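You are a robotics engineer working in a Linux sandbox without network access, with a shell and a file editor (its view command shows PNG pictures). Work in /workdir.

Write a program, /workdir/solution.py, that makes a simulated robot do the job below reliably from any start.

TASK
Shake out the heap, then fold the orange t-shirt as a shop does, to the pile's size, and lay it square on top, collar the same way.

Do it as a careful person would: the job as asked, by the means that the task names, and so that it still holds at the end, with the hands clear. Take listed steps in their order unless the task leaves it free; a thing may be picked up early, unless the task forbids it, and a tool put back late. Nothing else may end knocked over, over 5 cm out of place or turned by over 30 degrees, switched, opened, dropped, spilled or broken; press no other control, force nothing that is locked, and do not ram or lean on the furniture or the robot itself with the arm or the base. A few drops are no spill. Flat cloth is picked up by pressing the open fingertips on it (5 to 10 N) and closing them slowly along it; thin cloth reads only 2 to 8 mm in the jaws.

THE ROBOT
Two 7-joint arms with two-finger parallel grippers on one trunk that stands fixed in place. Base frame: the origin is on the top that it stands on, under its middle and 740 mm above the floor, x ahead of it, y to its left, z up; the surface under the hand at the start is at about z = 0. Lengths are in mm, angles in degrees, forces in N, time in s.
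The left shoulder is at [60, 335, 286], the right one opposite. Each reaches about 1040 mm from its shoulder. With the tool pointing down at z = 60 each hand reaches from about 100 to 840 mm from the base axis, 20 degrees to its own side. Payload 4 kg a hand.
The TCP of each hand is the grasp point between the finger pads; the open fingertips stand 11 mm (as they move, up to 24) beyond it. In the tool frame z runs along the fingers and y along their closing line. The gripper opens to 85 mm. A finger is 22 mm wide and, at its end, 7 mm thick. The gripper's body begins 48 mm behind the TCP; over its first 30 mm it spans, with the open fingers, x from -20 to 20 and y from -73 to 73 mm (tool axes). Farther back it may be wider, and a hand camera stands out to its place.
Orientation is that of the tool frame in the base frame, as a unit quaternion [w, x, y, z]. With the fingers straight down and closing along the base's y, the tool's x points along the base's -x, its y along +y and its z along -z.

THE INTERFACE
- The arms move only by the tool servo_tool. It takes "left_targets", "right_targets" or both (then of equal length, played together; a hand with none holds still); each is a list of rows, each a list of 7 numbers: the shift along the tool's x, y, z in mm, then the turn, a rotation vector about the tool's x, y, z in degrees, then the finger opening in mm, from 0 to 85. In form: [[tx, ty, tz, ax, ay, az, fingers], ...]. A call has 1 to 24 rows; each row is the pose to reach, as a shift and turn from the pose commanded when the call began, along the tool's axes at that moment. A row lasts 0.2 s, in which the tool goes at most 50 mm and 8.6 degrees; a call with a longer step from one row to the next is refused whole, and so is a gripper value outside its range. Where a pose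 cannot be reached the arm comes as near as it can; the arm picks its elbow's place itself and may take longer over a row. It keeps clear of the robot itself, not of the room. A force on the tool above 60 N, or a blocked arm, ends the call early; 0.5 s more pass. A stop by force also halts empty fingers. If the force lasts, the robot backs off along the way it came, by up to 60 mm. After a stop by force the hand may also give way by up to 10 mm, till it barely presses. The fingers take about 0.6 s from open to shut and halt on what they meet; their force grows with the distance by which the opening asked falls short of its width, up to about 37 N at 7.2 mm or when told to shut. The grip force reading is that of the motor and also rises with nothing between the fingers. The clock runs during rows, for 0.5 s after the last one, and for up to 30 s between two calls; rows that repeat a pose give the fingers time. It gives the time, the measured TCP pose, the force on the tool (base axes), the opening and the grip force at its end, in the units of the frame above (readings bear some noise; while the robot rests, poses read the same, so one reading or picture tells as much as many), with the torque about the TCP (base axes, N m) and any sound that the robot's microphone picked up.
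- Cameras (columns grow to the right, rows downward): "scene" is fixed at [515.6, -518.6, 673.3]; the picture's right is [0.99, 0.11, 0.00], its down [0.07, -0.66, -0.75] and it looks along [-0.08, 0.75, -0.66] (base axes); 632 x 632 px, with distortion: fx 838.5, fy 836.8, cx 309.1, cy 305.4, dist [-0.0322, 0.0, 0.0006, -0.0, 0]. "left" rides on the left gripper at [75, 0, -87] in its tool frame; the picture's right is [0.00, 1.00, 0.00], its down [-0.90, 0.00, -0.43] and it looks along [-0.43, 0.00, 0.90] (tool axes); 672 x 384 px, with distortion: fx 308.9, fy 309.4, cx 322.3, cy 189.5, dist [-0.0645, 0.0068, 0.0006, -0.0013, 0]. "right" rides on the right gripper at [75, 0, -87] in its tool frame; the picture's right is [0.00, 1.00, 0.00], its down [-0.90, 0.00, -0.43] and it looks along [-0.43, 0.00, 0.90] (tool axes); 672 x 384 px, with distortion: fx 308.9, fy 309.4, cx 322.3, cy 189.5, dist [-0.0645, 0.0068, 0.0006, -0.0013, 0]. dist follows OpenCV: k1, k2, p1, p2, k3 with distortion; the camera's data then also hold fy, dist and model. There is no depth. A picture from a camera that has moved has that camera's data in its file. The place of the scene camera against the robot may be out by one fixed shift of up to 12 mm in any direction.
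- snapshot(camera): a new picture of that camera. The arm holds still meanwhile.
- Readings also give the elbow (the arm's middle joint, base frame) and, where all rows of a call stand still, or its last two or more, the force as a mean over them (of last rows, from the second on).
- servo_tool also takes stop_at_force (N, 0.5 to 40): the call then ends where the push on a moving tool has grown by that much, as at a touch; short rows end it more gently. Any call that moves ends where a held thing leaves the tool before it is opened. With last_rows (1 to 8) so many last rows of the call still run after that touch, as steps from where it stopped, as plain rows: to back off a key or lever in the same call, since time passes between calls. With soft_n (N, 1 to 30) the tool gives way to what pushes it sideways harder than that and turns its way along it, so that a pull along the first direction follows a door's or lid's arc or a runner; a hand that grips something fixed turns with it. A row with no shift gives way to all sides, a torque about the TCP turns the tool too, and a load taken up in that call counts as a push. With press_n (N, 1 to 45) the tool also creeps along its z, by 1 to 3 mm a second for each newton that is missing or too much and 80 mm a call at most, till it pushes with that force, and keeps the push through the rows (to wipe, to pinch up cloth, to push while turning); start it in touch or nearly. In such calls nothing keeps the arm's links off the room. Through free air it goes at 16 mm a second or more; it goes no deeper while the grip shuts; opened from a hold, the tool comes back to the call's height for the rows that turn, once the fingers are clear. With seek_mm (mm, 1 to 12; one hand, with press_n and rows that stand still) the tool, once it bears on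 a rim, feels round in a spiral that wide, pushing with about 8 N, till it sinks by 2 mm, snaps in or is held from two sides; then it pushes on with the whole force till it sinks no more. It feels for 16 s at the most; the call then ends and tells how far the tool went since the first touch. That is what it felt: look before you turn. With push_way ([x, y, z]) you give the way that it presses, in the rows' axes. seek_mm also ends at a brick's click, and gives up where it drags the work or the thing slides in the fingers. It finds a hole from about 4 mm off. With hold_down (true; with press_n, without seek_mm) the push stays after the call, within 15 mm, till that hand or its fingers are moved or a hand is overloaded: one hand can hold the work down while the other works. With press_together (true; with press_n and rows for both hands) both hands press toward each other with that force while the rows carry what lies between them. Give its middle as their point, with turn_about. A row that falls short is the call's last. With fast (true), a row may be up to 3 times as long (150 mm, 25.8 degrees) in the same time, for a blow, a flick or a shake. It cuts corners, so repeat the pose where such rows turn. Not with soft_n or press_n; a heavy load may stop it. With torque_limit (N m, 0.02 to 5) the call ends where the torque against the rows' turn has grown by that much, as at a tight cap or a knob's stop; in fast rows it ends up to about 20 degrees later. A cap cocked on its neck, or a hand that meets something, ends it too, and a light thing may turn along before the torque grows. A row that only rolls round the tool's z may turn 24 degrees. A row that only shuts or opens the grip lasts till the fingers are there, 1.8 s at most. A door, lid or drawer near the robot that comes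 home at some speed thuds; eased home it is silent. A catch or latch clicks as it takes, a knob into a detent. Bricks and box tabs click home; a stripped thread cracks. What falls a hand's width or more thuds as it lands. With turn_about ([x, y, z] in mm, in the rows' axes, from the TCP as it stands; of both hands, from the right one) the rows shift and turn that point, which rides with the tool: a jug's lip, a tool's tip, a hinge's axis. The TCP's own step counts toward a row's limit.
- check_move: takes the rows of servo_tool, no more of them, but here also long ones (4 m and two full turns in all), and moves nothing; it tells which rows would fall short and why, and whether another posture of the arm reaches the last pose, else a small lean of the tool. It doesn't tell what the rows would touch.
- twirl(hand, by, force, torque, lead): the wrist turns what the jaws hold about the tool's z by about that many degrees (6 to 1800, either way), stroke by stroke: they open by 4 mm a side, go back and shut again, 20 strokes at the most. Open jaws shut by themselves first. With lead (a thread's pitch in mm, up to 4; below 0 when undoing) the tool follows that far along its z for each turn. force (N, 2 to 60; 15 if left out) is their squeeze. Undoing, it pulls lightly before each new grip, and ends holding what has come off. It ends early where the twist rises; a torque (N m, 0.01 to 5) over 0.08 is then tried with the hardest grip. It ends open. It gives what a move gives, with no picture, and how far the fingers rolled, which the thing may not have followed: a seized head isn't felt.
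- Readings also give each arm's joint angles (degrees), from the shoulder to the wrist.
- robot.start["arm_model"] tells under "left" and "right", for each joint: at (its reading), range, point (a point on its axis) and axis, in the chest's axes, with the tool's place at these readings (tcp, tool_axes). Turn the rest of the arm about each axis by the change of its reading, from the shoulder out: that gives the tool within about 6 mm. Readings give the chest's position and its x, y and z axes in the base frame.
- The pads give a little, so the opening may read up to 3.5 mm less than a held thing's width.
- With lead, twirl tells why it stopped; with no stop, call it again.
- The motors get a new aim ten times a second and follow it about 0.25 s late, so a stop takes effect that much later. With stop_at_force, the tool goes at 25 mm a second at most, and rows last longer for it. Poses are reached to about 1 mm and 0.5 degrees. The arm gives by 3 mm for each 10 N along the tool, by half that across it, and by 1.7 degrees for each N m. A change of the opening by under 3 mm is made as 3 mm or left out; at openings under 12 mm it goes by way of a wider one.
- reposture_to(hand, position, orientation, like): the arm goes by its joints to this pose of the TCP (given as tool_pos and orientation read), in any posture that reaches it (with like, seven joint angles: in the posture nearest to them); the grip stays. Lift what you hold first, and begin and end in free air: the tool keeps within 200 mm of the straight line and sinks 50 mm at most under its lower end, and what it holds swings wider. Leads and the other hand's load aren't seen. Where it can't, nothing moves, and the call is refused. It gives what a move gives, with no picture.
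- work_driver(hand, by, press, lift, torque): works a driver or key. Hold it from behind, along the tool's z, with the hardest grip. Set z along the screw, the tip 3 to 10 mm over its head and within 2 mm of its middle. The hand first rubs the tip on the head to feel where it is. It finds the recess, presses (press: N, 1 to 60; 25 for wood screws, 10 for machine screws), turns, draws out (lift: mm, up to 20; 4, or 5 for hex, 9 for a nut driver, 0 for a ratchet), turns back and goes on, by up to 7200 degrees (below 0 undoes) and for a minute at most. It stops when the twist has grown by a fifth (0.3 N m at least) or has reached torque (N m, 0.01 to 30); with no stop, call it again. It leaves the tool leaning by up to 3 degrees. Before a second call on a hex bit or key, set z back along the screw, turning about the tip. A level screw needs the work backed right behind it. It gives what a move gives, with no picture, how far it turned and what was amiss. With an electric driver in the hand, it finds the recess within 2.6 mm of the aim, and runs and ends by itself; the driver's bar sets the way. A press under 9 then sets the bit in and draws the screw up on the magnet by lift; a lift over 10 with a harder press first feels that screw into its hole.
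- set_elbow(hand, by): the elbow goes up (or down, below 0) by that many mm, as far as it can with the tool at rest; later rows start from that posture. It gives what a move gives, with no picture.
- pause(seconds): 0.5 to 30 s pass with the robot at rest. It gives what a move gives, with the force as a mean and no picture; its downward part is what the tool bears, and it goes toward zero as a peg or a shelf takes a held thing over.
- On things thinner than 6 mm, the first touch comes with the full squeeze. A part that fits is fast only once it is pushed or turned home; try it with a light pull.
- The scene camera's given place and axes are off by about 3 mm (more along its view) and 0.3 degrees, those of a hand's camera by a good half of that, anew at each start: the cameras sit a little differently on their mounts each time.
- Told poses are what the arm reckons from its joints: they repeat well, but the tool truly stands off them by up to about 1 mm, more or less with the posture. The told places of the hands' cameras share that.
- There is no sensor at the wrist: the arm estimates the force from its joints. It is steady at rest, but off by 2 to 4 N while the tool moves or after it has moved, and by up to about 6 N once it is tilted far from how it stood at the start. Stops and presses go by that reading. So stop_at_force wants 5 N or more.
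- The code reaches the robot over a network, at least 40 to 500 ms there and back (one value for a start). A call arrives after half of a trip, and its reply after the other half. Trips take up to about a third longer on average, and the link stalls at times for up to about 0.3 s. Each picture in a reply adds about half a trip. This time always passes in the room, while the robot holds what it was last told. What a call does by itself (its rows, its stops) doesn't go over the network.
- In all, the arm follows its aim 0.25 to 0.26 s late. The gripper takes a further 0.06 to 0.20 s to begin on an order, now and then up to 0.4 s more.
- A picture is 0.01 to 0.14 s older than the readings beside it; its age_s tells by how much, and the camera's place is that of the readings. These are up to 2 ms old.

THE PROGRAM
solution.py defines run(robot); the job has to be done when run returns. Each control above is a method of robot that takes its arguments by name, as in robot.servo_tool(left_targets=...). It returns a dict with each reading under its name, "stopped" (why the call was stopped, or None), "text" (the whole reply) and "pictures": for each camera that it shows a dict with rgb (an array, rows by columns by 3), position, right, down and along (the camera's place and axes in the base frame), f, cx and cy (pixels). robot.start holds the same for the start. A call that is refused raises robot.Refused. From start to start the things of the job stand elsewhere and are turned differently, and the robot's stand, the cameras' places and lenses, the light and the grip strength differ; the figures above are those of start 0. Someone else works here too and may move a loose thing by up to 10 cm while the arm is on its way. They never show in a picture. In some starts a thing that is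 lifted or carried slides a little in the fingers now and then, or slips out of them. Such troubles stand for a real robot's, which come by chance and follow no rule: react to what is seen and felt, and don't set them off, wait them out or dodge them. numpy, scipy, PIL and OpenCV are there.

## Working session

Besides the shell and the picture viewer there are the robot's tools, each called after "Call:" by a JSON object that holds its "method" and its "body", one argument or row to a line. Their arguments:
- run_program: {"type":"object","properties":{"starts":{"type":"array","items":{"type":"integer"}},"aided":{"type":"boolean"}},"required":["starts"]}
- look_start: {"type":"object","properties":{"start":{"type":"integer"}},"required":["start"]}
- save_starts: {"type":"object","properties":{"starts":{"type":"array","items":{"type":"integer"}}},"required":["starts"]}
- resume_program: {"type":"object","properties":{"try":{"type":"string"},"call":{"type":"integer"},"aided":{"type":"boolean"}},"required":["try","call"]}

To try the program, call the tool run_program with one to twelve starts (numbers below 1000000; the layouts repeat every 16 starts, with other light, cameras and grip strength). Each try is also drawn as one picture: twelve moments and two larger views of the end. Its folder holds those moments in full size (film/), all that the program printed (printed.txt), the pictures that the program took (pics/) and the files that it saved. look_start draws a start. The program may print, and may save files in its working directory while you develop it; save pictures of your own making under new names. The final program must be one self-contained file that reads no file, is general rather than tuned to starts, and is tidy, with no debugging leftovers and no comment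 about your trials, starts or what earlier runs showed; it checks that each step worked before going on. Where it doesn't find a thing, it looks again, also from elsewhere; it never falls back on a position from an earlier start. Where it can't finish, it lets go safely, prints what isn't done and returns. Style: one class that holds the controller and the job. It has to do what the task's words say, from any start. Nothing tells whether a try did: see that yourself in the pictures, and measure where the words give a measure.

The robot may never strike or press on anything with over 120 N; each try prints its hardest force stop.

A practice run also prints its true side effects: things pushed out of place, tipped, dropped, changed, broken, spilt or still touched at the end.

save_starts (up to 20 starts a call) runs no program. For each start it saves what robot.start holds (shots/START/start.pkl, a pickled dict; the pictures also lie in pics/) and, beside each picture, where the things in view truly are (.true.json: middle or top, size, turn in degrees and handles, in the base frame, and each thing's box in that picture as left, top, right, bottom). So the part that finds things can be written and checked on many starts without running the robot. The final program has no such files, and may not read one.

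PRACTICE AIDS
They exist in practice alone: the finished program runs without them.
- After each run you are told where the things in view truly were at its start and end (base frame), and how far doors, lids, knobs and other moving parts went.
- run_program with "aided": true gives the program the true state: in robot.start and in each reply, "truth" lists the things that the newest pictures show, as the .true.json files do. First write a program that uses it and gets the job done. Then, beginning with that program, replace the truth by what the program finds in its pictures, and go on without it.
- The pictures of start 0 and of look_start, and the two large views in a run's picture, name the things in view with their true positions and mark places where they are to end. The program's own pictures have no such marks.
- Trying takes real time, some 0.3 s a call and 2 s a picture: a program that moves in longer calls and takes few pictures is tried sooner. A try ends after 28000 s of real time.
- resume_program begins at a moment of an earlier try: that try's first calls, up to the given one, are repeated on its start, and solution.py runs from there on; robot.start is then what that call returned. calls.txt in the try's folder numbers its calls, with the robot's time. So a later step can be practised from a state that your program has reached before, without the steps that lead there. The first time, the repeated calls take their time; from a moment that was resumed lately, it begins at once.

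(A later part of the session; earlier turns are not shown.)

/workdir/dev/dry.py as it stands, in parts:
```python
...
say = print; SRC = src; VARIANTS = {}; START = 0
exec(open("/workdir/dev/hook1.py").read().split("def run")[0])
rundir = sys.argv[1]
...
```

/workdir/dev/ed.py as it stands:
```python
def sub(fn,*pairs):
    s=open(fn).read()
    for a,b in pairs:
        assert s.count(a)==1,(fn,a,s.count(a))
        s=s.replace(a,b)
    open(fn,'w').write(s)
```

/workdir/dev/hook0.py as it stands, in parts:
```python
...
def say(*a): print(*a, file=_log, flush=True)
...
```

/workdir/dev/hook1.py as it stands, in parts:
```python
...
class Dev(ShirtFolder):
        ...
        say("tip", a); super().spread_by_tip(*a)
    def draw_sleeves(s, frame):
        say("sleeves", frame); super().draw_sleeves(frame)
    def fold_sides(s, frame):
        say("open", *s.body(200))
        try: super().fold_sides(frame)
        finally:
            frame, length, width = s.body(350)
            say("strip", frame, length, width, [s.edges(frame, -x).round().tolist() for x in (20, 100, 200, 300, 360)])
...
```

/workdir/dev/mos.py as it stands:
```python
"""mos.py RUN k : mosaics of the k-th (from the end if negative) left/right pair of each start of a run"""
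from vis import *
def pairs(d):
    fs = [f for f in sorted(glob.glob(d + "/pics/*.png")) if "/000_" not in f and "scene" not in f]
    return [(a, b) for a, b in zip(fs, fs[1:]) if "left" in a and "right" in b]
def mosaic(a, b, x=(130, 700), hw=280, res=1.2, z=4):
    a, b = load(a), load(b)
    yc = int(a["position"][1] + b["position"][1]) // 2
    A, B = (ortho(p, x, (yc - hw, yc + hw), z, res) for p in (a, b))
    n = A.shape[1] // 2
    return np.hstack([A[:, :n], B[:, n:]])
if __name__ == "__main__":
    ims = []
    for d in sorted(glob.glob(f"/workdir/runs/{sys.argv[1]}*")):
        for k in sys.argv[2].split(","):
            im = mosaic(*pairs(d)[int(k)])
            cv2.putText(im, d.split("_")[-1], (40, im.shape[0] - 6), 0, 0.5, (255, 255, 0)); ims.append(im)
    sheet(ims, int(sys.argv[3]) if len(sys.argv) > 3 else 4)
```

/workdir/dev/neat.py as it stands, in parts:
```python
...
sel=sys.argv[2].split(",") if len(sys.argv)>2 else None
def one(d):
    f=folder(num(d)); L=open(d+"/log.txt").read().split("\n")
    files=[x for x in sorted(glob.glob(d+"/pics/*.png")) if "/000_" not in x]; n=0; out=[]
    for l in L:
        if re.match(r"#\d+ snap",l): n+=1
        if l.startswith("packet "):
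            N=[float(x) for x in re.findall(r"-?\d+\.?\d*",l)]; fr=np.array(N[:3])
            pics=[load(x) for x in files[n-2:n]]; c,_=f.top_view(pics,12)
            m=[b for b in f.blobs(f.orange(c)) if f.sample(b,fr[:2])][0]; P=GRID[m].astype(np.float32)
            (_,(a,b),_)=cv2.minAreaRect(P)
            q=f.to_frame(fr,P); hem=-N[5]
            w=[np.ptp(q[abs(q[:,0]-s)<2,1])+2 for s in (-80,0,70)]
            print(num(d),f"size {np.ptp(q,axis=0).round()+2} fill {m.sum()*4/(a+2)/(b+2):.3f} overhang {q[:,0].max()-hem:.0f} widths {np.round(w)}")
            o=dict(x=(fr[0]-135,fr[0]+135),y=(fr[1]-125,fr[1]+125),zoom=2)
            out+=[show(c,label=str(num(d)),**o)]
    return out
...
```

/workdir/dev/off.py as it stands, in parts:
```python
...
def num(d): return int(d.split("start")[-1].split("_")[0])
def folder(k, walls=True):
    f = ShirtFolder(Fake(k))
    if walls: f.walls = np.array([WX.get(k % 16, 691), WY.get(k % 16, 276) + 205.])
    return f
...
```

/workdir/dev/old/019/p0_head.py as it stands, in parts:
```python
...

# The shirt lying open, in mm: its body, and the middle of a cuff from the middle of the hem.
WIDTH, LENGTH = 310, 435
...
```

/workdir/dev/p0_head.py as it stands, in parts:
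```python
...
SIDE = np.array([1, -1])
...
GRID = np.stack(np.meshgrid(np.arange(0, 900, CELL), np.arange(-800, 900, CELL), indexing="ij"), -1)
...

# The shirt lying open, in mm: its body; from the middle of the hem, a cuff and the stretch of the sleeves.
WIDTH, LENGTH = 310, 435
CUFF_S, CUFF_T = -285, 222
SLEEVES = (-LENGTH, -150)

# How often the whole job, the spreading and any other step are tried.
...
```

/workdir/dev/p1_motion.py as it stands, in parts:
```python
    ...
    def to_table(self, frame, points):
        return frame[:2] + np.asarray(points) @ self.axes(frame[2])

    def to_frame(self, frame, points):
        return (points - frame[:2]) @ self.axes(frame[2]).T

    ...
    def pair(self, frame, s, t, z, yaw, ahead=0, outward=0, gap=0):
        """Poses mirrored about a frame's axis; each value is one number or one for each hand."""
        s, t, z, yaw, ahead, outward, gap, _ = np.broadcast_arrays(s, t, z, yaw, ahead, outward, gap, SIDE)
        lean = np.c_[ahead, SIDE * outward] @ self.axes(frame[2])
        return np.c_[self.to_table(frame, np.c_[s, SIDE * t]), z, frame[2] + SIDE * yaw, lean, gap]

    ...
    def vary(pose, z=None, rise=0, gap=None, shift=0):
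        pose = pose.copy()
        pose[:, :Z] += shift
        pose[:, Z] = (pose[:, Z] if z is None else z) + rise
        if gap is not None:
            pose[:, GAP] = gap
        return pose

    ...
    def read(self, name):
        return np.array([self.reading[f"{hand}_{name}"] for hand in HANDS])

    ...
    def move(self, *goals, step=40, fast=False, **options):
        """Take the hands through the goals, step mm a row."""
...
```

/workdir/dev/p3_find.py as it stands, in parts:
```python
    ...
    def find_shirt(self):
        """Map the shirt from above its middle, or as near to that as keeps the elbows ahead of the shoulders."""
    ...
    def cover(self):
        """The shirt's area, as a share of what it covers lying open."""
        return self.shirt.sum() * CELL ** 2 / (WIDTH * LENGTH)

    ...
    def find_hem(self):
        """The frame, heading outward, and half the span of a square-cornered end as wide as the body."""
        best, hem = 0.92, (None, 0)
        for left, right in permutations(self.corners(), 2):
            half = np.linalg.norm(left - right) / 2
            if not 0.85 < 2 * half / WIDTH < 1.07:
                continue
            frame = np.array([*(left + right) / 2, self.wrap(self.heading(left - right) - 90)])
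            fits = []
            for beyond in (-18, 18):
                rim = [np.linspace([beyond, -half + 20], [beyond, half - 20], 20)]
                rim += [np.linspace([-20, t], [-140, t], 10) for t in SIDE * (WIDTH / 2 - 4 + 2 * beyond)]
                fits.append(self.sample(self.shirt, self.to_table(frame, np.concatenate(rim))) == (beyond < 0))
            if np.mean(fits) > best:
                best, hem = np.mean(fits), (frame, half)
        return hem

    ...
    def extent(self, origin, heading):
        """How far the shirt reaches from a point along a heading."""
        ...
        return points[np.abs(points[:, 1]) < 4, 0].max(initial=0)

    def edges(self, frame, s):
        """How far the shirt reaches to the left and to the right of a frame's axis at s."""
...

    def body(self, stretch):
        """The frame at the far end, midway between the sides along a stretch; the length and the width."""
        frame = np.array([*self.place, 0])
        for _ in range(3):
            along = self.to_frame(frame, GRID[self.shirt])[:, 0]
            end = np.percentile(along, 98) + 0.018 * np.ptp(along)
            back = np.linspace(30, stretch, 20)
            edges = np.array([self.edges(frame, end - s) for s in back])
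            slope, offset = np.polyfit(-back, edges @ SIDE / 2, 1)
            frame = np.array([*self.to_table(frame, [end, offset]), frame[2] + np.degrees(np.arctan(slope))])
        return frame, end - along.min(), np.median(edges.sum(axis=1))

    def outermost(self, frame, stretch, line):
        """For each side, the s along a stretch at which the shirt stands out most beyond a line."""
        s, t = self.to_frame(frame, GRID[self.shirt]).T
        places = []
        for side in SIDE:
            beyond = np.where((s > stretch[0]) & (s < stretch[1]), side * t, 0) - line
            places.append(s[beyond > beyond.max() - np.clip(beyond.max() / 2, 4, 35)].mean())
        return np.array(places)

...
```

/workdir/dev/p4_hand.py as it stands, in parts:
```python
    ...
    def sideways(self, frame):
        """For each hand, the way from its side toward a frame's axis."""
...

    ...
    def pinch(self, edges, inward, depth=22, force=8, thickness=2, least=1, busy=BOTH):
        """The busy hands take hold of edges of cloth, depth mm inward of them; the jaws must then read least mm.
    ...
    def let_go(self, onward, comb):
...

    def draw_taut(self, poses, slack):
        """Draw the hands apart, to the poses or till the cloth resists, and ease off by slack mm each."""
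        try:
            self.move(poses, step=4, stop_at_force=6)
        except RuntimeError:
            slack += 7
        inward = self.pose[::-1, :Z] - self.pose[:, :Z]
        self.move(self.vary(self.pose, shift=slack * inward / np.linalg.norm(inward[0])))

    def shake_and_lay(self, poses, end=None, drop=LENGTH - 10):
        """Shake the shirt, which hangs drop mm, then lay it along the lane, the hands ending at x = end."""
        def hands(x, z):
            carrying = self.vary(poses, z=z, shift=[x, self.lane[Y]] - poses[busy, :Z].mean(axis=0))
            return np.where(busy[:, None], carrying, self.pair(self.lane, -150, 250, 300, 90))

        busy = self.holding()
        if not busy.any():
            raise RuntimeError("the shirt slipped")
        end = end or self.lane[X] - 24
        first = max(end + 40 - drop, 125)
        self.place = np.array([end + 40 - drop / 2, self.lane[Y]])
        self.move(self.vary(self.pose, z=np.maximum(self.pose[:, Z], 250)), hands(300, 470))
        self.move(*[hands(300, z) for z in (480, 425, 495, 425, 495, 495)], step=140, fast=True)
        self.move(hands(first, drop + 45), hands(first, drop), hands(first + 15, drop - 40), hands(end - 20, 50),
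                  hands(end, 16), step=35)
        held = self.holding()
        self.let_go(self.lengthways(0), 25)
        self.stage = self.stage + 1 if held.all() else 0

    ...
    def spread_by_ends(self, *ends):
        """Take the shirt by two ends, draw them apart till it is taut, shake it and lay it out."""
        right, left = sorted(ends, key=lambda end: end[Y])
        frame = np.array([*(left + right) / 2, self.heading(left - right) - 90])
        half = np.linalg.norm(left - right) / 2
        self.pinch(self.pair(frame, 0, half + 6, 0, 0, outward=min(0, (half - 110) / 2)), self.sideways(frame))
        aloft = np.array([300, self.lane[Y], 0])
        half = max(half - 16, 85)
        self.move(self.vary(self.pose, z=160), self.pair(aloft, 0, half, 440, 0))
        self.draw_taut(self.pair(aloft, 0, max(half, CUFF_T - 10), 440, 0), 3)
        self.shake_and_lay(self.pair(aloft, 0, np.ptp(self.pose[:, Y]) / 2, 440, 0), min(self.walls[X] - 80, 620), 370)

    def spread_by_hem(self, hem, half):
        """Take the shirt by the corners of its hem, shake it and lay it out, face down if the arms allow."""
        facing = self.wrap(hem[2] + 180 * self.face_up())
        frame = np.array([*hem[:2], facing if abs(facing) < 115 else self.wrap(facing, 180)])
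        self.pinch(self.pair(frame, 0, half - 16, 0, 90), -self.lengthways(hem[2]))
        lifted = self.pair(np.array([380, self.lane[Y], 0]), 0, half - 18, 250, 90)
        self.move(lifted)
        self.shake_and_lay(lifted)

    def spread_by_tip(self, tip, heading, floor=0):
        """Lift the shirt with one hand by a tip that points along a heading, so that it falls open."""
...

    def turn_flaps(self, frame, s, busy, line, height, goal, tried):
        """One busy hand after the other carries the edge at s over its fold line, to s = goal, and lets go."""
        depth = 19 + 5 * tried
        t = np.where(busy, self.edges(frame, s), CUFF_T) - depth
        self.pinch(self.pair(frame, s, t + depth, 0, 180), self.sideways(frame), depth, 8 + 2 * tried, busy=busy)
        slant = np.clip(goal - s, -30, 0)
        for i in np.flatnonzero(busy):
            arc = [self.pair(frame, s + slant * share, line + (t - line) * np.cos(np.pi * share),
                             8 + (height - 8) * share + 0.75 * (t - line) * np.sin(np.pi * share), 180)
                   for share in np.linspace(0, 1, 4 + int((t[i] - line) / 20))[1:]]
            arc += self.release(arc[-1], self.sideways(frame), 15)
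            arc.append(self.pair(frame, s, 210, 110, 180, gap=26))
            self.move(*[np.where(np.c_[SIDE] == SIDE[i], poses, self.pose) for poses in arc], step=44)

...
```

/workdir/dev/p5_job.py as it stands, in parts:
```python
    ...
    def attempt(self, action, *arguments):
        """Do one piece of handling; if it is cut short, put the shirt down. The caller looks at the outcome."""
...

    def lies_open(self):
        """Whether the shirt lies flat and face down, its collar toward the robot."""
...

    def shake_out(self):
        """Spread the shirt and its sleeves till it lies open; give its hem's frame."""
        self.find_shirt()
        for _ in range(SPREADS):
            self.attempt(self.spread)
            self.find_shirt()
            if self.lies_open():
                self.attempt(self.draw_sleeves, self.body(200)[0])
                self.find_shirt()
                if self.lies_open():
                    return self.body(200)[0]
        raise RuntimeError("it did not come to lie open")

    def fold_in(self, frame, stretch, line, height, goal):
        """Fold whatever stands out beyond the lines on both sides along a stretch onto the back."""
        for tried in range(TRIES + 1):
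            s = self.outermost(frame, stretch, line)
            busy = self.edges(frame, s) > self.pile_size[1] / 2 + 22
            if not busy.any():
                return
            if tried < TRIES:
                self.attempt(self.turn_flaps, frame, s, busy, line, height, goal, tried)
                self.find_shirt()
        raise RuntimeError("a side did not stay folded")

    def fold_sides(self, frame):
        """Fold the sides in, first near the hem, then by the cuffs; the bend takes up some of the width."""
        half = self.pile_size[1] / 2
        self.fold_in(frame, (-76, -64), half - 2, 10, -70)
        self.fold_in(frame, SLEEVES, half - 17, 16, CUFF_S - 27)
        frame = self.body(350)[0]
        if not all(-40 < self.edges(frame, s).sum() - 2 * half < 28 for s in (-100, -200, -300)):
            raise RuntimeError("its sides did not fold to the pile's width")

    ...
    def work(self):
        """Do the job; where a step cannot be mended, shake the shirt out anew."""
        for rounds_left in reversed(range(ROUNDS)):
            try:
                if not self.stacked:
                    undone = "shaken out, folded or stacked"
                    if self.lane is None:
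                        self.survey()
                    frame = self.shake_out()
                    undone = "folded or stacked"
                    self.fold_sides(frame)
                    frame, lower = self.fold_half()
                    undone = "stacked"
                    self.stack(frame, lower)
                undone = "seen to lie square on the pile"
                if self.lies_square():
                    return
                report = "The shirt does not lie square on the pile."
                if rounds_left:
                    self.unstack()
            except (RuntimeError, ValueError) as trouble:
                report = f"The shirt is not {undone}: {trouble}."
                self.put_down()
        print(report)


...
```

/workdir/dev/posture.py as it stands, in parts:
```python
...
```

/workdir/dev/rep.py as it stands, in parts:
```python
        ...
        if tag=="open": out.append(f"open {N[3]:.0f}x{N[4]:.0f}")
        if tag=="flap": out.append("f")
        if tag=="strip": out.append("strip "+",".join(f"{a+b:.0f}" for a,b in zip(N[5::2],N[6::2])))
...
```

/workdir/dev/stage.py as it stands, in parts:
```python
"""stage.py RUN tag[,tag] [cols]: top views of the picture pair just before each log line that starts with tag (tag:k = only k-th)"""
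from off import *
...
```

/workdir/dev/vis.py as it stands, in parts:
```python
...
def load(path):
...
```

View /tmp/v1.png

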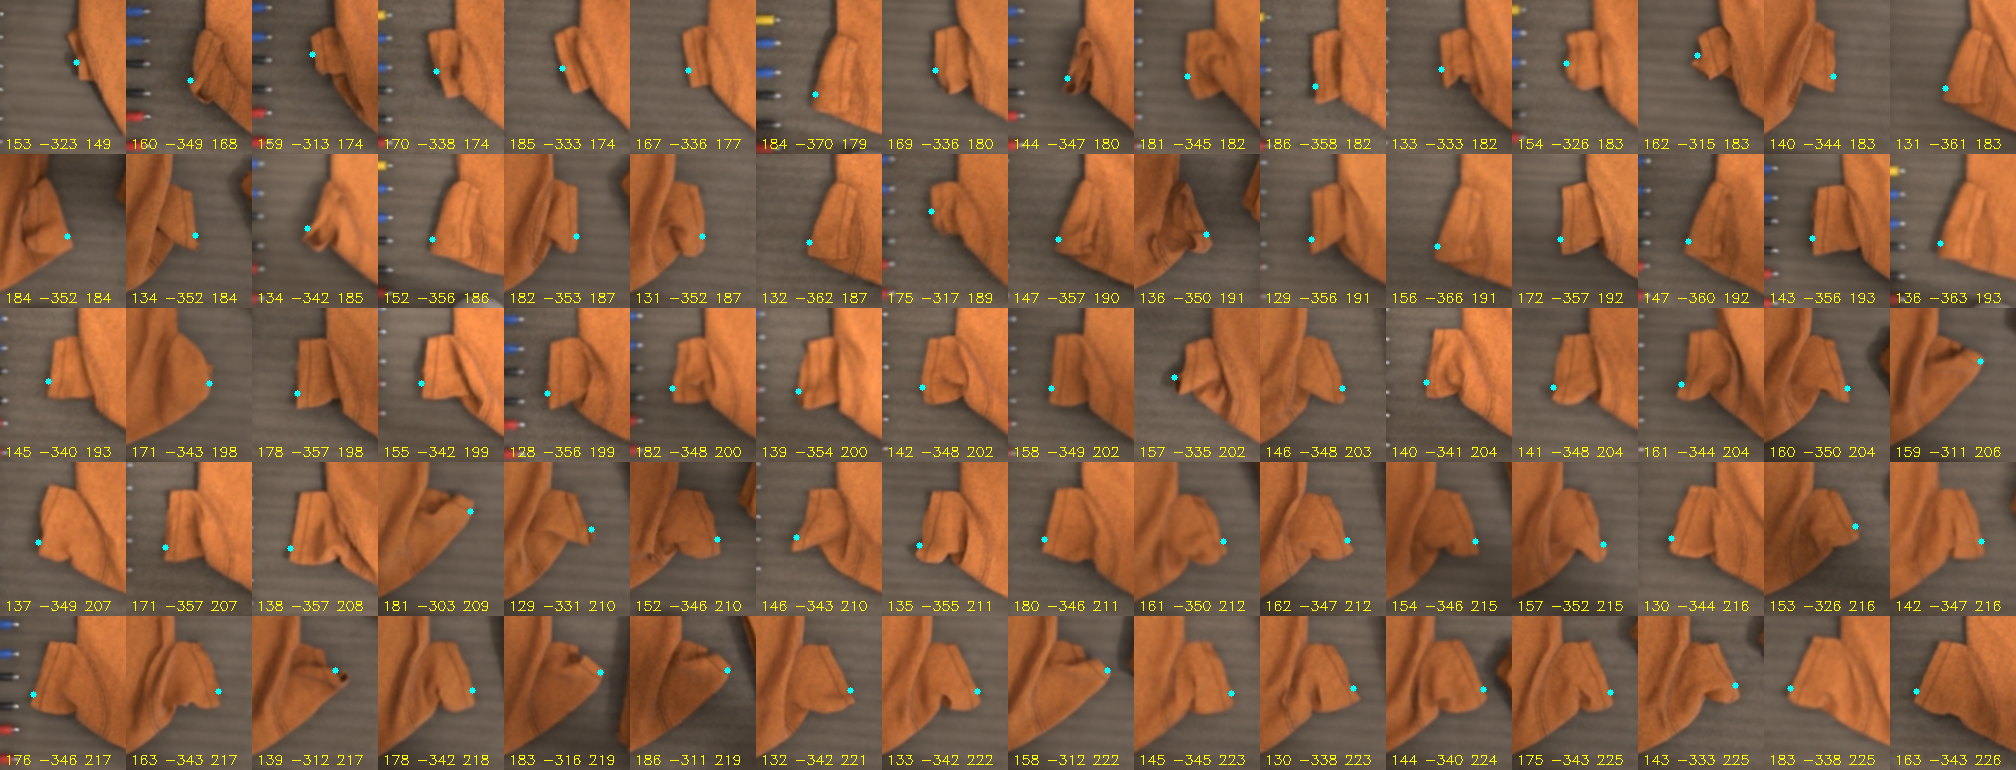

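```bash
cd /workdir/dev; cat > a.py <<'EOF'
from off import *
R=pickle.load(open("/tmp/states.pkl","rb")); o=[]
for d,tag,k,c,m in R:
    if not (tag=="sleeves" or tag=="open" and d<"025" and not (k and "160" in d)): continue
    f=folder(num(d)); f.shirt=m; f.colour=c.astype(np.float32); f.place=GRID[m].mean(0)
    F,l,w=f.body(200); P=f.to_frame(F,GRID[m])
    for side in SIDE:
        Q=P*[1,side]; v=Q@[-0.5,1]; s,t=Q[v>v.max()-4].mean(0)
        sh=f.extent(f.to_table(F,[-200,side*145]),F[2]+180)+200
        tp=f.to_frame(F,GRID[m][v>v.max()-25].mean(0))*[1,side]
        o.append((t,f"{num(d)}:{t:.0f}/{l-sh:.0f}"))
o.sort(); 
for k in range(0,96,16): print(*[x for _,x in o[k:k+16]])
EOF
python a.py
```

```text
153:149/103 160:168/72 159:174/92 170:174/80 185:174/91 167:177/84 184:179/42 169:180/90 144:180/77 181:182/85 186:182/71 133:182/94 154:183/96 162:183/112 140:183/95 131:183/55
184:184/48 134:184/72 134:185/78 152:186/49 182:187/70 131:187/62 132:187/52 175:189/91 147:190/57 136:191/59 129:191/75 156:191/45 172:192/84 147:192/52 143:193/81 136:193/49
145:193/92 171:198/47 178:198/89 155:199/77 128:199/59 182:200/71 139:200/73 142:202/79 158:202/71 157:202/68 146:203/66 140:204/67 141:204/80 161:204/77 160:204/62 159:206/58
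137:207/55 171:207/66 138:208/77 181:209/57 129:210/62 152:210/69 146:210/59 135:211/58 180:211/72 161:212/53 162:212/70 154:215/60 157:215/53 130:216/65 153:216/51 142:216/60
176:217/62 163:217/66 139:217/58 178:218/65 183:219/53 186:219/54 132:221/58 133:222/60 158:222/55 145:223/66 130:223/64 144:224/62 175:225/57 143:225/55 183:225/57 163:226/55
172:226/53 141:227/57 169:228/50 176:228/52 167:228/54 185:228/48 135:228/53 156:228/53 147:229/53 128:230/52 137:231/56 155:231/60 147:233/49 138:235/54 170:237/49 180:240/49
```

```bash
cd /workdir/dev; cat > e.py <<'EOF'
from ed import sub
s=open("p4_hand.py").read()
a=s.index("    def draw_sleeves("); b=s.index("    def turn_flaps(")
s=s[:a]+'''    def draw_cuffs(self, frame, s, slack, busy):
        """The busy hands take the cuffs at s and draw them outward by their slack."""
        t = np.where(busy, self.edges(frame, s), WIDTH / 2 + 30)
        self.pinch(self.pair(frame, s, t, 0, 180), self.sideways(frame), 19, busy=busy)
        drawn = self.pair(frame, np.minimum(s, CUFF_S - 45), t - 19 + slack, np.where(busy, 5, 105), 180)
        self.move(self.vary(drawn, rise=12), drawn, step=10)
        self.let_go(-self.sideways(frame), 0)

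'''+s[b:]
a=s.index("    def draw_taut("); b=s.index("    def shake_and_lay(")
s=s[:a]+s[b:]
open("p4_hand.py","w").write(s)
sub("p4_hand.py",
('''        self.draw_taut(self.pair(aloft, 0, max(half, CUFF_T - 10), 440, 0), 3)
        self.shake_and_lay(self.pair(aloft, 0, np.ptp(self.pose[:, Y]) / 2, 440, 0), min''',
'''        half = max(half, CUFF_T - 12)
        try:
            self.move(self.pair(aloft, 0, half, 440, 0), step=4, stop_at_force=6)
        except RuntimeError:
            half = np.ptp(self.pose[:, Y]) / 2 - 10
        self.shake_and_lay(self.pair(aloft, 0, half, 440, 0), min'''),
('''        self.shake_and_lay(lifted)
''','''        self.shake_and_lay(lifted)
        self.stage = 0
'''))
sub("p3_find.py",
("best, hem = 0.92,","best, hem = 0.89,"),
('''    def outermost(''','''    def tucks(self, frame, length):
        """For each side, the s of a grip at the cuff's upper corner and how far the sleeve is tucked in.

        A tucked sleeve is short and draws a notch into the shoulder; one that lies doubled over does not.
        """
        points = self.to_frame(frame, GRID[self.shirt])
        s = np.array([points[np.argmax(points @ [-0.5, side]), 0] + 14 for side in SIDE])
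        sides = [self.extent(self.to_table(frame, [0, t]), frame[2] + 180) for t in SIDE * (WIDTH / 2 - 10)]
        notches = length - SHOULDER_DROP - np.array(sides)
        return s, np.minimum(CUFF_T + 3 - self.edges(frame, s), 1.5 * notches)

    def outermost('''))
sub("p0_head.py",
('''its body; from the middle of the hem, a cuff and the stretch of the sleeves.''','''its body, and the middle of a cuff from the middle of the hem.'''),
("SLEEVES = (-LENGTH, -150)\n",""),("WIDTH, LENGTH = 310, 435","WIDTH, LENGTH, SHOULDER_DROP = 310, 435, 52"))
sub("p5_job.py",
('''                self.attempt(self.draw_sleeves, self.body(200)[0])
                self.find_shirt()
                if self.lies_open():
                    return self.body(200)[0]
        raise RuntimeError("it did not come to lie open")
''','''                return
        raise RuntimeError("it did not come to lie open")

    def smooth_sleeves(self):
        """Draw out any sleeve that lies tucked under its shoulder."""
        for _ in range(2):
            frame, length, _ = self.body(200)
            s, slack = self.tucks(frame, length)
            if slack.max() < 18:
                return
            self.attempt(self.draw_cuffs, frame, s, slack, slack >= 18)
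            self.find_shirt()
'''),
('''"""Spread the shirt and its sleeves till it lies open; give its hem's frame."""''','''"""Spread the shirt till it lies open."""'''),
("SLEEVES","(-LENGTH, -150)"),
("def fold_sides(self, frame):","def fold_sides(self):"),
("        half = self.pile_size[1] / 2\n","        frame, half = self.body(200)[0], self.pile_size[1] / 2\n"),
('''                    frame = self.shake_out()
''','''                    self.shake_out()
                    self.smooth_sleeves()
'''),("self.fold_sides(frame)","self.fold_sides()"))
sub("hook1.py",('''    def draw_sleeves(s, frame):
        say("sleeves", frame); super().draw_sleeves(frame)
    def fold_sides(s, frame):''','''    def tucks(s, *a):
        r = super().tucks(*a); say("sleeves", *r); return r
    def fold_sides(s):'''),("super().fold_sides(frame)","super().fold_sides()"))
sub("rep.py",('''        if tag=="flap"''','''        if tag=="sleeves": out.append(f"sl{N[-2]:.0f},{N[-1]:.0f}")
        if tag=="flap"'''))
EOF
python e.py; grep -n "body(" p[0-9]_*.py
```

```text
p3_find.py:161:    def body(self, stretch):
p5_job.py:15:        return self.body(200)[1] > 0.94 * LENGTH
p5_job.py:30:            frame, length, _ = self.body(200)
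p5_job.py:51:        frame, half = self.body(200)[0], self.pile_size[1] / 2
p5_job.py:54:        frame = self.body(350)[0]
p5_job.py:61:            frame, length, _ = self.body(350)
```

```bash
cd /workdir/dev; cat > e.py <<'EOF'
from ed import sub
sub("p3_find.py",("along a stretch; the length and the width.","along a stretch, and the length."),(", np.median(edges.sum(axis=1))",""))
sub("p5_job.py",("frame, length, _ = self.body(200)","frame, length = self.body(200)"),("frame, length, _ = self.body(350)","frame, length = self.body(350)"))
sub("hook1.py",('say("open", *s.body(200))','say("open", *s.body(200), round(100 * s.cover()))'),("frame, length, width = s.body(350)","(frame, length), width = s.body(350), 0"))
sub("neat.py",("def one(d):","def one(d):\n    try: return _one(d)\n    except Exception as e: print(num(d),e); return []\ndef _one(d):"))
sub("stage.py",('''            hx,hy=''','''            if name in("sleeves","open","flap","strip"): m[0]=min(f.walls[0]-66,610)-215
            hx,hy='''))
EOF
python e.py; cat > var.py <<'EOF'
ONE = ("= 3, 10, 3", "= 1, 6, 3")
TWO = ("= 3, 10, 3", "= 2, 6, 3")
ONCE = "not hasattr(self, 'again') and not setattr(self, 'again', 1) or "
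STRIP = ("if not all(-40", "if " + ONCE + "not all(-40")
END = ("                    self.smooth_sleeves()\n", "                    if hasattr(self, 'again'): return\n                    self.smooth_sleeves()\n")
VARIANTS = {k: [TWO, STRIP, END] if k in (189, 190, 195) else [ONE] for k in range(187, 210)}
EOF
sed -i 's/s.pics = .*/s.pics = P/' dry.py; bash mk.sh; python dry.py 025_start175 2>&1 | cut -c1-150 | head -14
```

```text
lines 825 longest 115
survey [694. 482.] [ 384.6 -374.1  -27.4] [228.4 186.1] 39.53115190524804 [590.    4.5   0. ]
hem None 0 False 27512 0
hem [347.   33.  178.8] 145.03103116229988 False 94936 1
sleeves [-303.1 -328.8] [31.8  0.1]
sleeves [-307.  -312.3] [  8.5 -10.8]
open [580.8   9.7  -1.1] 427.88551773409614 103
flap [-70.6 -69.7] [157.  157.1]
flap [-69.5 -70.6] [93.  87.1]
flap [-277.6 -284.7] [197.  225.2]
flap [-271.9 -269.1] [81.2 80.9]
strip [584.1   7.9  -1.5] 430.94979531353675 0 [[82.0, 83.0], [82.0, 83.0], [81.0, 81.0], [82.0, 82.0], [81.0, 81.0]]
packet [495.7  13.3  -1.5] [219.4 191.3] [-88.5   3.1] [481.6  14.2   6. ]
final 8.529390143606904 [ 4.3 -5.3] -1.7961442983166762
DONE
```

Call:
{"method": "run_program", "body": {
  "starts": [187,188,189,190,191,192,194,195,199,200,201,202],
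  "aided": true
}}

```text
start 187: the program ran to its end; ended at 172 s after 86 calls; force stops 0; side effects: none; picture: runs/026_start187/film.png
truly, at the start (base frame, mm): orange t-shirt middle [603.0, -19.0, 32.0], its own corners (two of the hem, then the upper outer ends) [[531.0, -52.0, 1.0], [596.0, -18.0, 1.0], [686.0, -93.0, 1.0], [524.0, 33.0, 1.0]], the middle of its top edge [690.0, -10.0, 5.0], 20% lying open; yellow plug middle [444.0, 226.0, 6.0], turned -1.0 degrees; blue plug middle [411.0, 226.0, 6.0], turned -179.0 degrees; yellow plug middle [486.0, 226.0, 6.0], turned -179.0 degrees; blue plug middle [369.0, 226.0, 6.0], turned -1.0 degrees; black plug middle [336.0, 226.0, 6.0], turned -179.0 degrees; black plug middle [294.0, 226.0, 6.0], turned -1.0 degrees; yellow lead middle [465.0, 308.0, 3.0]; blue lead middle [390.0, 308.0, 3.0]; folded orange t-shirt middle [463.0, -404.0, 31.0], turned -95.0 degrees; black lead middle [315.0, 308.0, 3.0]; folded orange t-shirt middle [473.0, -406.0, 10.0], turned -98.0 degrees
truly, at the end (base frame, mm): orange t-shirt middle [455.0, -404.0, 55.0], its own corners (two of the hem, then the upper outer ends) [[548.0, -374.0, 54.0], [542.0, -447.0, 45.0], [429.0, -426.0, 46.0], [486.0, -419.0, 47.0]], the middle of its top edge [571.0, -411.0, 43.0], 29% lying open

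start 188: the program ran to its end; ended at 179 s after 86 calls; force stops 0; side effects: none; picture: runs/026_start188/film.png
truly, at the start (base frame, mm): orange t-shirt middle [536.0, -18.0, 32.0], its own corners (two of the hem, then the upper outer ends) [[458.0, -32.0, 1.0], [529.0, -16.0, 1.0], [597.0, -111.0, 1.0], [472.0, 52.0, 1.0]], the middle of its top edge [622.0, -31.0, 5.0], 21% lying open; yellow plug middle [436.0, 226.0, 6.0], turned -179.0 degrees; yellow plug middle [394.0, 226.0, 6.0], turned -1.0 degrees; blue plug middle [361.0, 226.0, 6.0], turned -179.0 degrees; blue plug middle [319.0, 226.0, 6.0], turned -1.0 degrees; yellow lead middle [415.0, 308.0, 3.0]; black plug middle [286.0, 226.0, 6.0], turned -179.0 degrees; blue lead middle [340.0, 308.0, 3.0]; black plug middle [244.0, 226.0, 6.0], turned -1.0 degrees; black lead middle [265.0, 308.0, 3.0]; red plug middle [211.0, 226.0, 6.0], turned -179.0 degrees; red plug middle [169.0, 226.0, 6.0], turned -1.0 degrees; red lead middle [190.0, 308.0, 3.0]; folded orange t-shirt middle [342.0, -460.0, 31.0], turned -100.0 degrees; folded orange t-shirt middle [352.0, -463.0, 10.0], turned -103.0 degrees
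truly, at the end (base frame, mm): orange t-shirt middle [336.0, -456.0, 55.0], its own corners (two of the hem, then the upper outer ends) [[439.0, -437.0, 47.0], [420.0, -503.0, 48.0], [310.0, -456.0, 47.0], [356.0, -496.0, 59.0]], the middle of its top edge [456.0, -478.0, 42.0], 28% lying open

start 189: the program ran to its end; ended at 335 s after 164 calls; force stops 0; side effects: none; picture: runs/026_start189/film.png
truly, at the start (base frame, mm): orange t-shirt middle [574.0, 130.0, 32.0], its own corners (two of the hem, then the upper outer ends) [[494.0, 134.0, 1.0], [568.0, 134.0, 1.0], [613.0, 26.0, 1.0], [527.0, 212.0, 1.0]], the middle of its top edge [655.0, 99.0, 5.0], 21% lying open; yellow plug middle [444.0, 426.0, 6.0], turned -1.0 degrees; yellow plug middle [486.0, 426.0, 6.0], turned -179.0 degrees; blue plug middle [411.0, 426.0, 6.0], turned -179.0 degrees; blue plug middle [369.0, 426.0, 6.0], turned -1.0 degrees; black plug middle [336.0, 426.0, 6.0], turned -179.0 degrees; folded orange t-shirt middle [433.0, -255.0, 31.0], turned -55.0 degrees; black plug middle [294.0, 426.0, 6.0], turned -1.0 degrees; folded orange t-shirt middle [438.0, -250.0, 10.0], turned -57.0 degrees; yellow lead middle [465.0, 508.0, 3.0]; blue lead middle [390.0, 508.0, 3.0]; red plug middle [261.0, 426.0, 6.0], turned -179.0 degrees; black lead middle [315.0, 508.0, 3.0]; red plug middle [219.0, 426.0, 6.0], turned -1.0 degrees
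truly, at the end (base frame, mm): orange t-shirt middle [524.0, 87.0, 6.0], its own corners (two of the hem, then the upper outer ends) [[318.0, -59.0, 3.0], [324.0, 245.0, 12.0], [629.0, 318.0, 15.0], [632.0, -139.0, 17.0]], the middle of its top edge [546.0, 83.0, 21.0], 73% lying open
The shirt is not shaken out, folded or stacked: it did not come to lie open.

start 190: the program ran to its end; ended at 243 s after 111 calls; force stops 0; side effects: none; picture: runs/026_start190/film.png
truly, at the start (base frame, mm): orange t-shirt middle [513.0, -9.0, 32.0], its own corners (two of the hem, then the upper outer ends) [[434.0, -1.0, 1.0], [507.0, -5.0, 1.0], [546.0, -115.0, 1.0], [471.0, 76.0, 1.0]], the middle of its top edge [593.0, -45.0, 5.0], 21% lying open; yellow plug middle [436.0, 276.0, 6.0], turned -179.0 degrees; yellow plug middle [394.0, 276.0, 6.0], turned -1.0 degrees; blue plug middle [361.0, 276.0, 6.0], turned -179.0 degrees; blue plug middle [319.0, 276.0, 6.0], turned -1.0 degrees; black plug middle [286.0, 276.0, 6.0], turned -179.0 degrees; yellow lead middle [415.0, 358.0, 3.0]; black plug middle [244.0, 276.0, 6.0], turned -1.0 degrees; blue lead middle [340.0, 358.0, 3.0]; red plug middle [211.0, 276.0, 6.0], turned -179.0 degrees; black lead middle [265.0, 358.0, 3.0]; folded orange t-shirt middle [368.0, -376.0, 31.0], turned -105.0 degrees; folded orange t-shirt middle [378.0, -375.0, 10.0], turned -107.0 degrees; red plug middle [169.0, 276.0, 6.0], turned -1.0 degrees; red lead middle [190.0, 358.0, 3.0]
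truly, at the end (base frame, mm): orange t-shirt middle [361.0, -10.0, 5.0], its own corners (two of the hem, then the upper outer ends) [[582.0, 151.0, 3.0], [582.0, -143.0, 14.0], [268.0, -220.0, 14.0], [286.0, 174.0, 1.0]], the middle of its top edge [160.0, -22.0, 2.0], 89% lying open

start 191: the program ran to its end; ended at 210 s after 90 calls; force stops 0; side effects: none; picture: runs/026_start191/film.png
truly, at the start (base frame, mm): orange t-shirt middle [545.0, 68.0, 32.0], its own corners (two of the hem, then the upper outer ends) [[473.0, 34.0, 1.0], [538.0, 69.0, 1.0], [628.0, -6.0, 1.0], [465.0, 119.0, 1.0]], the middle of its top edge [632.0, 78.0, 5.0], 21% lying open; folded orange t-shirt middle [384.0, -376.0, 31.0], turned -118.0 degrees; folded orange t-shirt middle [393.0, -373.0, 10.0], turned -121.0 degrees; blue plug middle [361.0, 276.0, 6.0], turned -179.0 degrees; blue plug middle [319.0, 276.0, 6.0], turned -1.0 degrees; yellow plug middle [394.0, 276.0, 6.0], turned -1.0 degrees; black plug middle [286.0, 276.0, 6.0], turned -179.0 degrees; yellow plug middle [436.0, 276.0, 6.0], turned -179.0 degrees; black plug middle [244.0, 276.0, 6.0], turned -1.0 degrees; red plug middle [211.0, 276.0, 6.0], turned -179.0 degrees; red plug middle [169.0, 276.0, 6.0], turned -1.0 degrees; blue lead middle [340.0, 358.0, 3.0]; yellow lead middle [415.0, 358.0, 3.0]; black lead middle [265.0, 358.0, 3.0]
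truly, at the end (base frame, mm): orange t-shirt middle [379.0, -376.0, 55.0], its own corners (two of the hem, then the upper outer ends) [[478.0, -396.0, 46.0], [443.0, -454.0, 51.0], [376.0, -360.0, 48.0], [402.0, -410.0, 55.0]], the middle of its top edge [482.0, -433.0, 42.0], 29% lying open; folded orange t-shirt middle [384.0, -376.0, 31.0], turned -118.0 degrees; folded orange t-shirt middle [393.0, -373.0, 10.0], turned -121.0 degrees

start 192: the program ran to its end; ended at 195 s after 93 calls; force stops 0; side effects: none; picture: runs/026_start192/film.png
truly, at the start (base frame, mm): orange t-shirt middle [576.0, -36.0, 32.0], its own corners (two of the hem, then the upper outer ends) [[497.0, -30.0, 1.0], [570.0, -32.0, 1.0], [611.0, -141.0, 1.0], [532.0, 48.0, 1.0]], the middle of its top edge [656.0, -70.0, 5.0], 21% lying open; yellow plug middle [436.0, 276.0, 6.0], turned -179.0 degrees; yellow plug middle [394.0, 276.0, 6.0], turned -1.0 degrees; blue plug middle [361.0, 276.0, 6.0], turned -179.0 degrees; yellow lead middle [415.0, 358.0, 3.0]; blue plug middle [319.0, 276.0, 6.0], turned -1.0 degrees; blue lead middle [340.0, 358.0, 3.0]; black plug middle [286.0, 276.0, 6.0], turned -179.0 degrees; black plug middle [244.0, 276.0, 6.0], turned -1.0 degrees; black lead middle [265.0, 358.0, 3.0]; folded orange t-shirt middle [269.0, -360.0, 31.0], turned -57.0 degrees; red lead middle [190.0, 358.0, 3.0]; folded orange t-shirt middle [274.0, -355.0, 10.0], turned -60.0 degrees
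truly, at the end (base frame, mm): orange t-shirt middle [263.0, -359.0, 56.0], its own corners (two of the hem, then the upper outer ends) [[312.0, -300.0, 50.0], [350.0, -328.0, 57.0], [238.0, -362.0, 47.0], [290.0, -356.0, 51.0]], the middle of its top edge [359.0, -294.0, 43.0], 27% lying open; folded orange t-shirt middle [269.0, -360.0, 31.0], turned -57.0 degrees

start 194: the program ran to its end; ended at 180 s after 92 calls; force stops 0; side effects: none; picture: runs/026_start194/film.png
truly, at the start (base frame, mm): orange t-shirt middle [597.0, 95.0, 32.0], its own corners (two of the hem, then the upper outer ends) [[520.0, 117.0, 1.0], [592.0, 100.0, 1.0], [611.0, -15.0, 1.0], [570.0, 186.0, 1.0]], the middle of its top edge [669.0, 46.0, 5.0], 21% lying open; yellow plug middle [444.0, 326.0, 6.0], turned -1.0 degrees; yellow plug middle [486.0, 326.0, 6.0], turned -179.0 degrees; blue plug middle [411.0, 326.0, 6.0], turned -179.0 degrees; blue plug middle [369.0, 326.0, 6.0], turned -1.0 degrees; yellow lead middle [465.0, 408.0, 3.0]; black plug middle [336.0, 326.0, 6.0], turned -179.0 degrees; blue lead middle [390.0, 408.0, 3.0]; black plug middle [294.0, 326.0, 6.0], turned -1.0 degrees; black lead middle [315.0, 408.0, 3.0]; red plug middle [261.0, 326.0, 6.0], turned -179.0 degrees; red plug middle [219.0, 326.0, 6.0], turned -1.0 degrees; folded orange t-shirt middle [346.0, -325.0, 31.0], turned -81.0 degrees; red lead middle [240.0, 408.0, 3.0]; folded orange t-shirt middle [357.0, -314.0, 10.0], turned -84.0 degrees
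truly, at the end (base frame, mm): orange t-shirt middle [342.0, -321.0, 55.0], its own corners (two of the hem, then the upper outer ends) [[431.0, -281.0, 47.0], [438.0, -346.0, 50.0], [326.0, -308.0, 48.0], [377.0, -329.0, 55.0]], the middle of its top edge [461.0, -311.0, 42.0], 28% lying open; folded orange t-shirt middle [346.0, -325.0, 31.0], turned -81.0 degrees

start 195: the program ran to its end; ended at 352 s after 156 calls; force stops 0; side effects: none; picture: runs/026_start195/film.png
truly, at the start (base frame, mm): orange t-shirt middle [562.0, -39.0, 32.0], its own corners (two of the hem, then the upper outer ends) [[483.0, -28.0, 1.0], [556.0, -35.0, 1.0], [590.0, -146.0, 1.0], [523.0, 47.0, 1.0]], the middle of its top edge [640.0, -78.0, 5.0], 21% lying open; yellow plug middle [436.0, 276.0, 6.0], turned -179.0 degrees; yellow plug middle [394.0, 276.0, 6.0], turned -1.0 degrees; blue plug middle [361.0, 276.0, 6.0], turned -179.0 degrees; blue plug middle [319.0, 276.0, 6.0], turned -1.0 degrees; black plug middle [286.0, 276.0, 6.0], turned -179.0 degrees; yellow lead middle [415.0, 358.0, 3.0]; black plug middle [244.0, 276.0, 6.0], turned -1.0 degrees; blue lead middle [340.0, 358.0, 3.0]; red plug middle [211.0, 276.0, 6.0], turned -179.0 degrees; black lead middle [265.0, 358.0, 3.0]; folded orange t-shirt middle [427.0, -438.0, 31.0], turned -86.0 degrees; folded orange t-shirt middle [439.0, -431.0, 10.0], turned -88.0 degrees; red lead middle [190.0, 358.0, 3.0]
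truly, at the end (base frame, mm): orange t-shirt middle [371.0, 0.0, 6.0], its own corners (two of the hem, then the upper outer ends) [[594.0, -148.0, 8.0], [567.0, 119.0, 16.0], [252.0, 183.0, 15.0], [247.0, -151.0, 19.0]], the middle of its top edge [184.0, -24.0, 2.0], 81% lying open
The shirt is not shaken out, folded or stacked: it did not come to lie open.

start 199: the program ran to its end; ended at 224 s after 94 calls; force stops 0; side effects: none; picture: runs/026_start199/film.png
truly, at the start (base frame, mm): orange t-shirt middle [602.0, 296.0, 32.0], its own corners (two of the hem, then the upper outer ends) [[526.0, 273.0, 1.0], [594.0, 297.0, 1.0], [673.0, 211.0, 1.0], [530.0, 358.0, 1.0]], the middle of its top edge [689.0, 293.0, 5.0], 21% lying open; folded orange t-shirt middle [319.0, -172.0, 31.0], turned -100.0 degrees; blue plug middle [411.0, 526.0, 6.0], turned -179.0 degrees; folded orange t-shirt middle [329.0, -175.0, 10.0], turned -102.0 degrees; yellow plug middle [444.0, 526.0, 6.0], turned -1.0 degrees; blue plug middle [369.0, 526.0, 6.0], turned -1.0 degrees; yellow plug middle [486.0, 526.0, 6.0], turned -179.0 degrees; black plug middle [336.0, 526.0, 6.0], turned -179.0 degrees; black plug middle [294.0, 526.0, 6.0], turned -1.0 degrees; blue lead middle [390.0, 608.0, 3.0]; yellow lead middle [465.0, 608.0, 3.0]; red plug middle [261.0, 526.0, 6.0], turned -179.0 degrees; black lead middle [315.0, 608.0, 3.0]; red lead middle [240.0, 608.0, 3.0]
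truly, at the end (base frame, mm): orange t-shirt middle [314.0, -165.0, 56.0], its own corners (two of the hem, then the upper outer ends) [[404.0, -151.0, 49.0], [395.0, -206.0, 56.0], [305.0, -137.0, 46.0], [347.0, -197.0, 60.0]], the middle of its top edge [429.0, -196.0, 46.0], 26% lying open; folded orange t-shirt middle [319.0, -172.0, 31.0], turned -100.0 degrees; folded orange t-shirt middle [329.0, -175.0, 10.0], turned -102.0 degrees

start 200: the program ran to its end; ended at 190 s after 89 calls; force stops 0; side effects: none; picture: runs/026_start200/film.png
truly, at the start (base frame, mm): orange t-shirt middle [470.0, 251.0, 32.0], its own corners (two of the hem, then the upper outer ends) [[393.0, 229.0, 1.0], [463.0, 253.0, 1.0], [540.0, 165.0, 1.0], [399.0, 314.0, 1.0]], the middle of its top edge [557.0, 247.0, 5.0], 20% lying open; folded orange t-shirt middle [310.0, -152.0, 31.0], turned -110.0 degrees; folded orange t-shirt middle [319.0, -149.0, 10.0], turned -113.0 degrees; yellow plug middle [336.0, 476.0, 6.0], turned -179.0 degrees; yellow lead middle [315.0, 558.0, 3.0]
truly, at the end (base frame, mm): orange t-shirt middle [297.0, -148.0, 56.0], its own corners (two of the hem, then the upper outer ends) [[373.0, -158.0, 45.0], [359.0, -191.0, 50.0], [299.0, -131.0, 47.0], [310.0, -178.0, 53.0]], the middle of its top edge [411.0, -179.0, 49.0], 27% lying open; folded orange t-shirt middle [310.0, -152.0, 31.0], turned -110.0 degrees; folded orange t-shirt middle [319.0, -149.0, 10.0], turned -113.0 degrees

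start 201: the program ran to its end; ended at 215 s after 85 calls; force stops 0; side effects: none; picture: runs/026_start201/film.png
truly, at the start (base frame, mm): orange t-shirt middle [544.0, 249.0, 32.0], its own corners (two of the hem, then the upper outer ends) [[465.0, 255.0, 1.0], [538.0, 253.0, 1.0], [581.0, 144.0, 1.0], [499.0, 332.0, 1.0]], the middle of its top edge [624.0, 216.0, 5.0], 21% lying open; folded orange t-shirt middle [396.0, -211.0, 31.0], turned -121.0 degrees; yellow plug middle [394.0, 476.0, 6.0], turned -1.0 degrees; yellow plug middle [436.0, 476.0, 6.0], turned -179.0 degrees; blue plug middle [361.0, 476.0, 6.0], turned -179.0 degrees; blue plug middle [319.0, 476.0, 6.0], turned -1.0 degrees; folded orange t-shirt middle [404.0, -208.0, 10.0], turned -123.0 degrees; black plug middle [286.0, 476.0, 6.0], turned -179.0 degrees; black plug middle [244.0, 476.0, 6.0], turned -1.0 degrees; yellow lead middle [415.0, 558.0, 3.0]; blue lead middle [340.0, 558.0, 3.0]; red plug middle [211.0, 476.0, 6.0], turned -179.0 degrees; black lead middle [265.0, 558.0, 3.0]; red plug middle [169.0, 476.0, 6.0], turned -1.0 degrees; red lead middle [190.0, 558.0, 3.0]
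truly, at the end (base frame, mm): orange t-shirt middle [390.0, -209.0, 55.0], its own corners (two of the hem, then the upper outer ends) [[494.0, -230.0, 43.0], [444.0, -285.0, 56.0], [398.0, -180.0, 47.0], [392.0, -259.0, 60.0]], the middle of its top edge [490.0, -269.0, 43.0], 27% lying open

start 202: the program ran to its end; ended at 229 s after 95 calls; force stops 0; side effects: none; picture: runs/026_start202/film.png
truly, at the start (base frame, mm): orange t-shirt middle [466.0, 149.0, 32.0], its own corners (two of the hem, then the upper outer ends) [[389.0, 168.0, 1.0], [461.0, 154.0, 1.0], [485.0, 40.0, 1.0], [436.0, 239.0, 1.0]], the middle of its top edge [540.0, 103.0, 5.0], 21% lying open; folded orange t-shirt middle [331.0, -203.0, 31.0], turned -73.0 degrees; folded orange t-shirt middle [341.0, -192.0, 10.0], turned -76.0 degrees; yellow plug middle [386.0, 426.0, 6.0], turned -179.0 degrees; yellow plug middle [344.0, 426.0, 6.0], turned -1.0 degrees; blue plug middle [311.0, 426.0, 6.0], turned -179.0 degrees; blue plug middle [269.0, 426.0, 6.0], turned -1.0 degrees; yellow lead middle [365.0, 508.0, 3.0]; black plug middle [236.0, 426.0, 6.0], turned -179.0 degrees; blue lead middle [290.0, 508.0, 3.0]; black plug middle [194.0, 426.0, 6.0], turned -1.0 degrees; black lead middle [215.0, 508.0, 3.0]; red plug middle [161.0, 426.0, 6.0], turned -179.0 degrees
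truly, at the end (base frame, mm): orange t-shirt middle [326.0, -201.0, 55.0], its own corners (two of the hem, then the upper outer ends) [[402.0, -154.0, 50.0], [407.0, -227.0, 47.0], [302.0, -181.0, 46.0], [369.0, -196.0, 50.0]], the middle of its top edge [443.0, -179.0, 42.0], 28% lying open; folded orange t-shirt middle [331.0, -203.0, 31.0], turned -73.0 degrees
```

```bash
cd /workdir/dev; python rep.py 026; python neat.py 026; python posture.py 026;  Z=1.0 python stage.py 026 hem 8 189,190,195; cp /tmp/v.png /tmp/v1.png; Z=1.15 python stage.py 026 sleeves:0,open:0,strip:0,packet:0 8
```

```text
187 e h sl16,8 open 440x103 f f f f strip 174,182,186,184,174 | packet 224x203 top 42 w6.9/7.6 | final 14,5,-6,-2 neck 108,2 top 39 <DONE>
188 e h sl8,-5 open 440x104 f f f f strip 174,180,182,176,170 | packet 226x200 top 38 w7.6/6.8 | final 9,4,0,-3 neck 115,2 top 39 <DONE>
189 e h sl38,5 sl4,-3 open 435x103 f f f f strip 164,170,166,170,166 <Starting over: its sides did not fold to the pile's width> e e h e e e <Starting over: it did not come to lie open>
190 e h sl28,8 sl8,6 open 436x102 f f f f strip 176,180,180,174,168 <Starting over: its sides did not fold to the pile's width> e h h
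191 e h sl29,12 sl9,12 open 440x102 f f f f strip 174,180,187,180,170 | packet 222x201 top 41 w6.4/7.7 | final 11,8,-2,-1 neck 113,-4 top 42 <DONE>
192 e h sl32,-4 sl8,-10 open 432x103 f f f f strip 170,172,174,172,168 | packet 218x194 top 43 w6.5/6.5 | final 15,6,3,-2 neck 111,6 top 42 <DONE>
194 e h sl37,9 sl4,1 open 435x102 f f f f strip 174,184,174,168,164 | packet 222x196 top 46 w5.9/6.3 | final 14,6,3,-3 neck 116,-4 top 40 <DONE>
195 e h sl18,9 open 438x101 f f f f strip 178,186,178,168,162 <Starting over: its sides did not fold to the pile's width> e e e e e h <Starting over: it did not come to lie open>
199 e h sl38,4 sl13,-7 open 437x102 f f f f strip 172,179,172,172,166 | packet 218x198 top 41 w6.4/7.2 | final 10,4,-2,-4 neck 112,-5 top 42 <DONE>
200 e h sl-10,8 open 429x99 f f f f strip 174,182,183,172,162 | packet 228x199 top 52 w6.8/5.2 | final 16,4,-8,5 neck 104,9 top 41 <DONE>
201 e h sl-12,-10 open 440x107 f f f f strip 181,178,170,164,158 | packet 223x193 top 41 w7.2/7.2 | final 8,6,-7,-3 neck 110,-1 top 41 <DONE>
202 e h sl42,6 sl13,-1 open 428x103 f f f f strip 170,182,185,184,180 | packet 222x204 top 41 w6.3/6.9 | final 15,7,1,-3 neck 114,-10 top 38 <DONE>
187 size [222. 205.] fill 0.900 overhang 16 widths [198. 198. 194.]
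188 size [224. 202.] fill 0.911 overhang 23 widths [198. 198. 184.]
191 size [220. 203.] fill 0.916 overhang 15 widths [198. 200. 190.]
192 size [220. 196.] fill 0.897 overhang 22 widths [192. 186. 182.]
194 size [222. 199.] fill 0.908 overhang 18 widths [192. 190. 186.]
199 size [220. 200.] fill 0.889 overhang 19 widths [194. 186. 178.]
200 size [227. 201.] fill 0.863 overhang 39 widths [198. 194. 178.]
201 size [222. 195.] fill 0.916 overhang 21 widths [188. 192. 186.]
202 size [223. 206.] fill 0.892 overhang 24 widths [204. 196. 190.]
026_start199 #89 attempt/carry_to_pile R J2 [-4, -459, 681, 61, -21, 39, 143, -6, 42, -29]
026_start200 #84 attempt/carry_to_pile R J2 [-22, -447, 682, 53, -20, 16, 143, -4, 41, -54]
026_start201 #79 attempt/carry_to_pile R J2 [-8, -446, 685, 57, -19, 41, 143, -3, 32, -44]
026_start202 #1 survey/ease_arms L J7 [126, 361, 700, -20, 10, -25, 90, 4, 81, 175]
['026_187#4', '026_188#4', '026_192#77', '026_199#79', '026_200#10', '026_200#88', '026_202#8']
```

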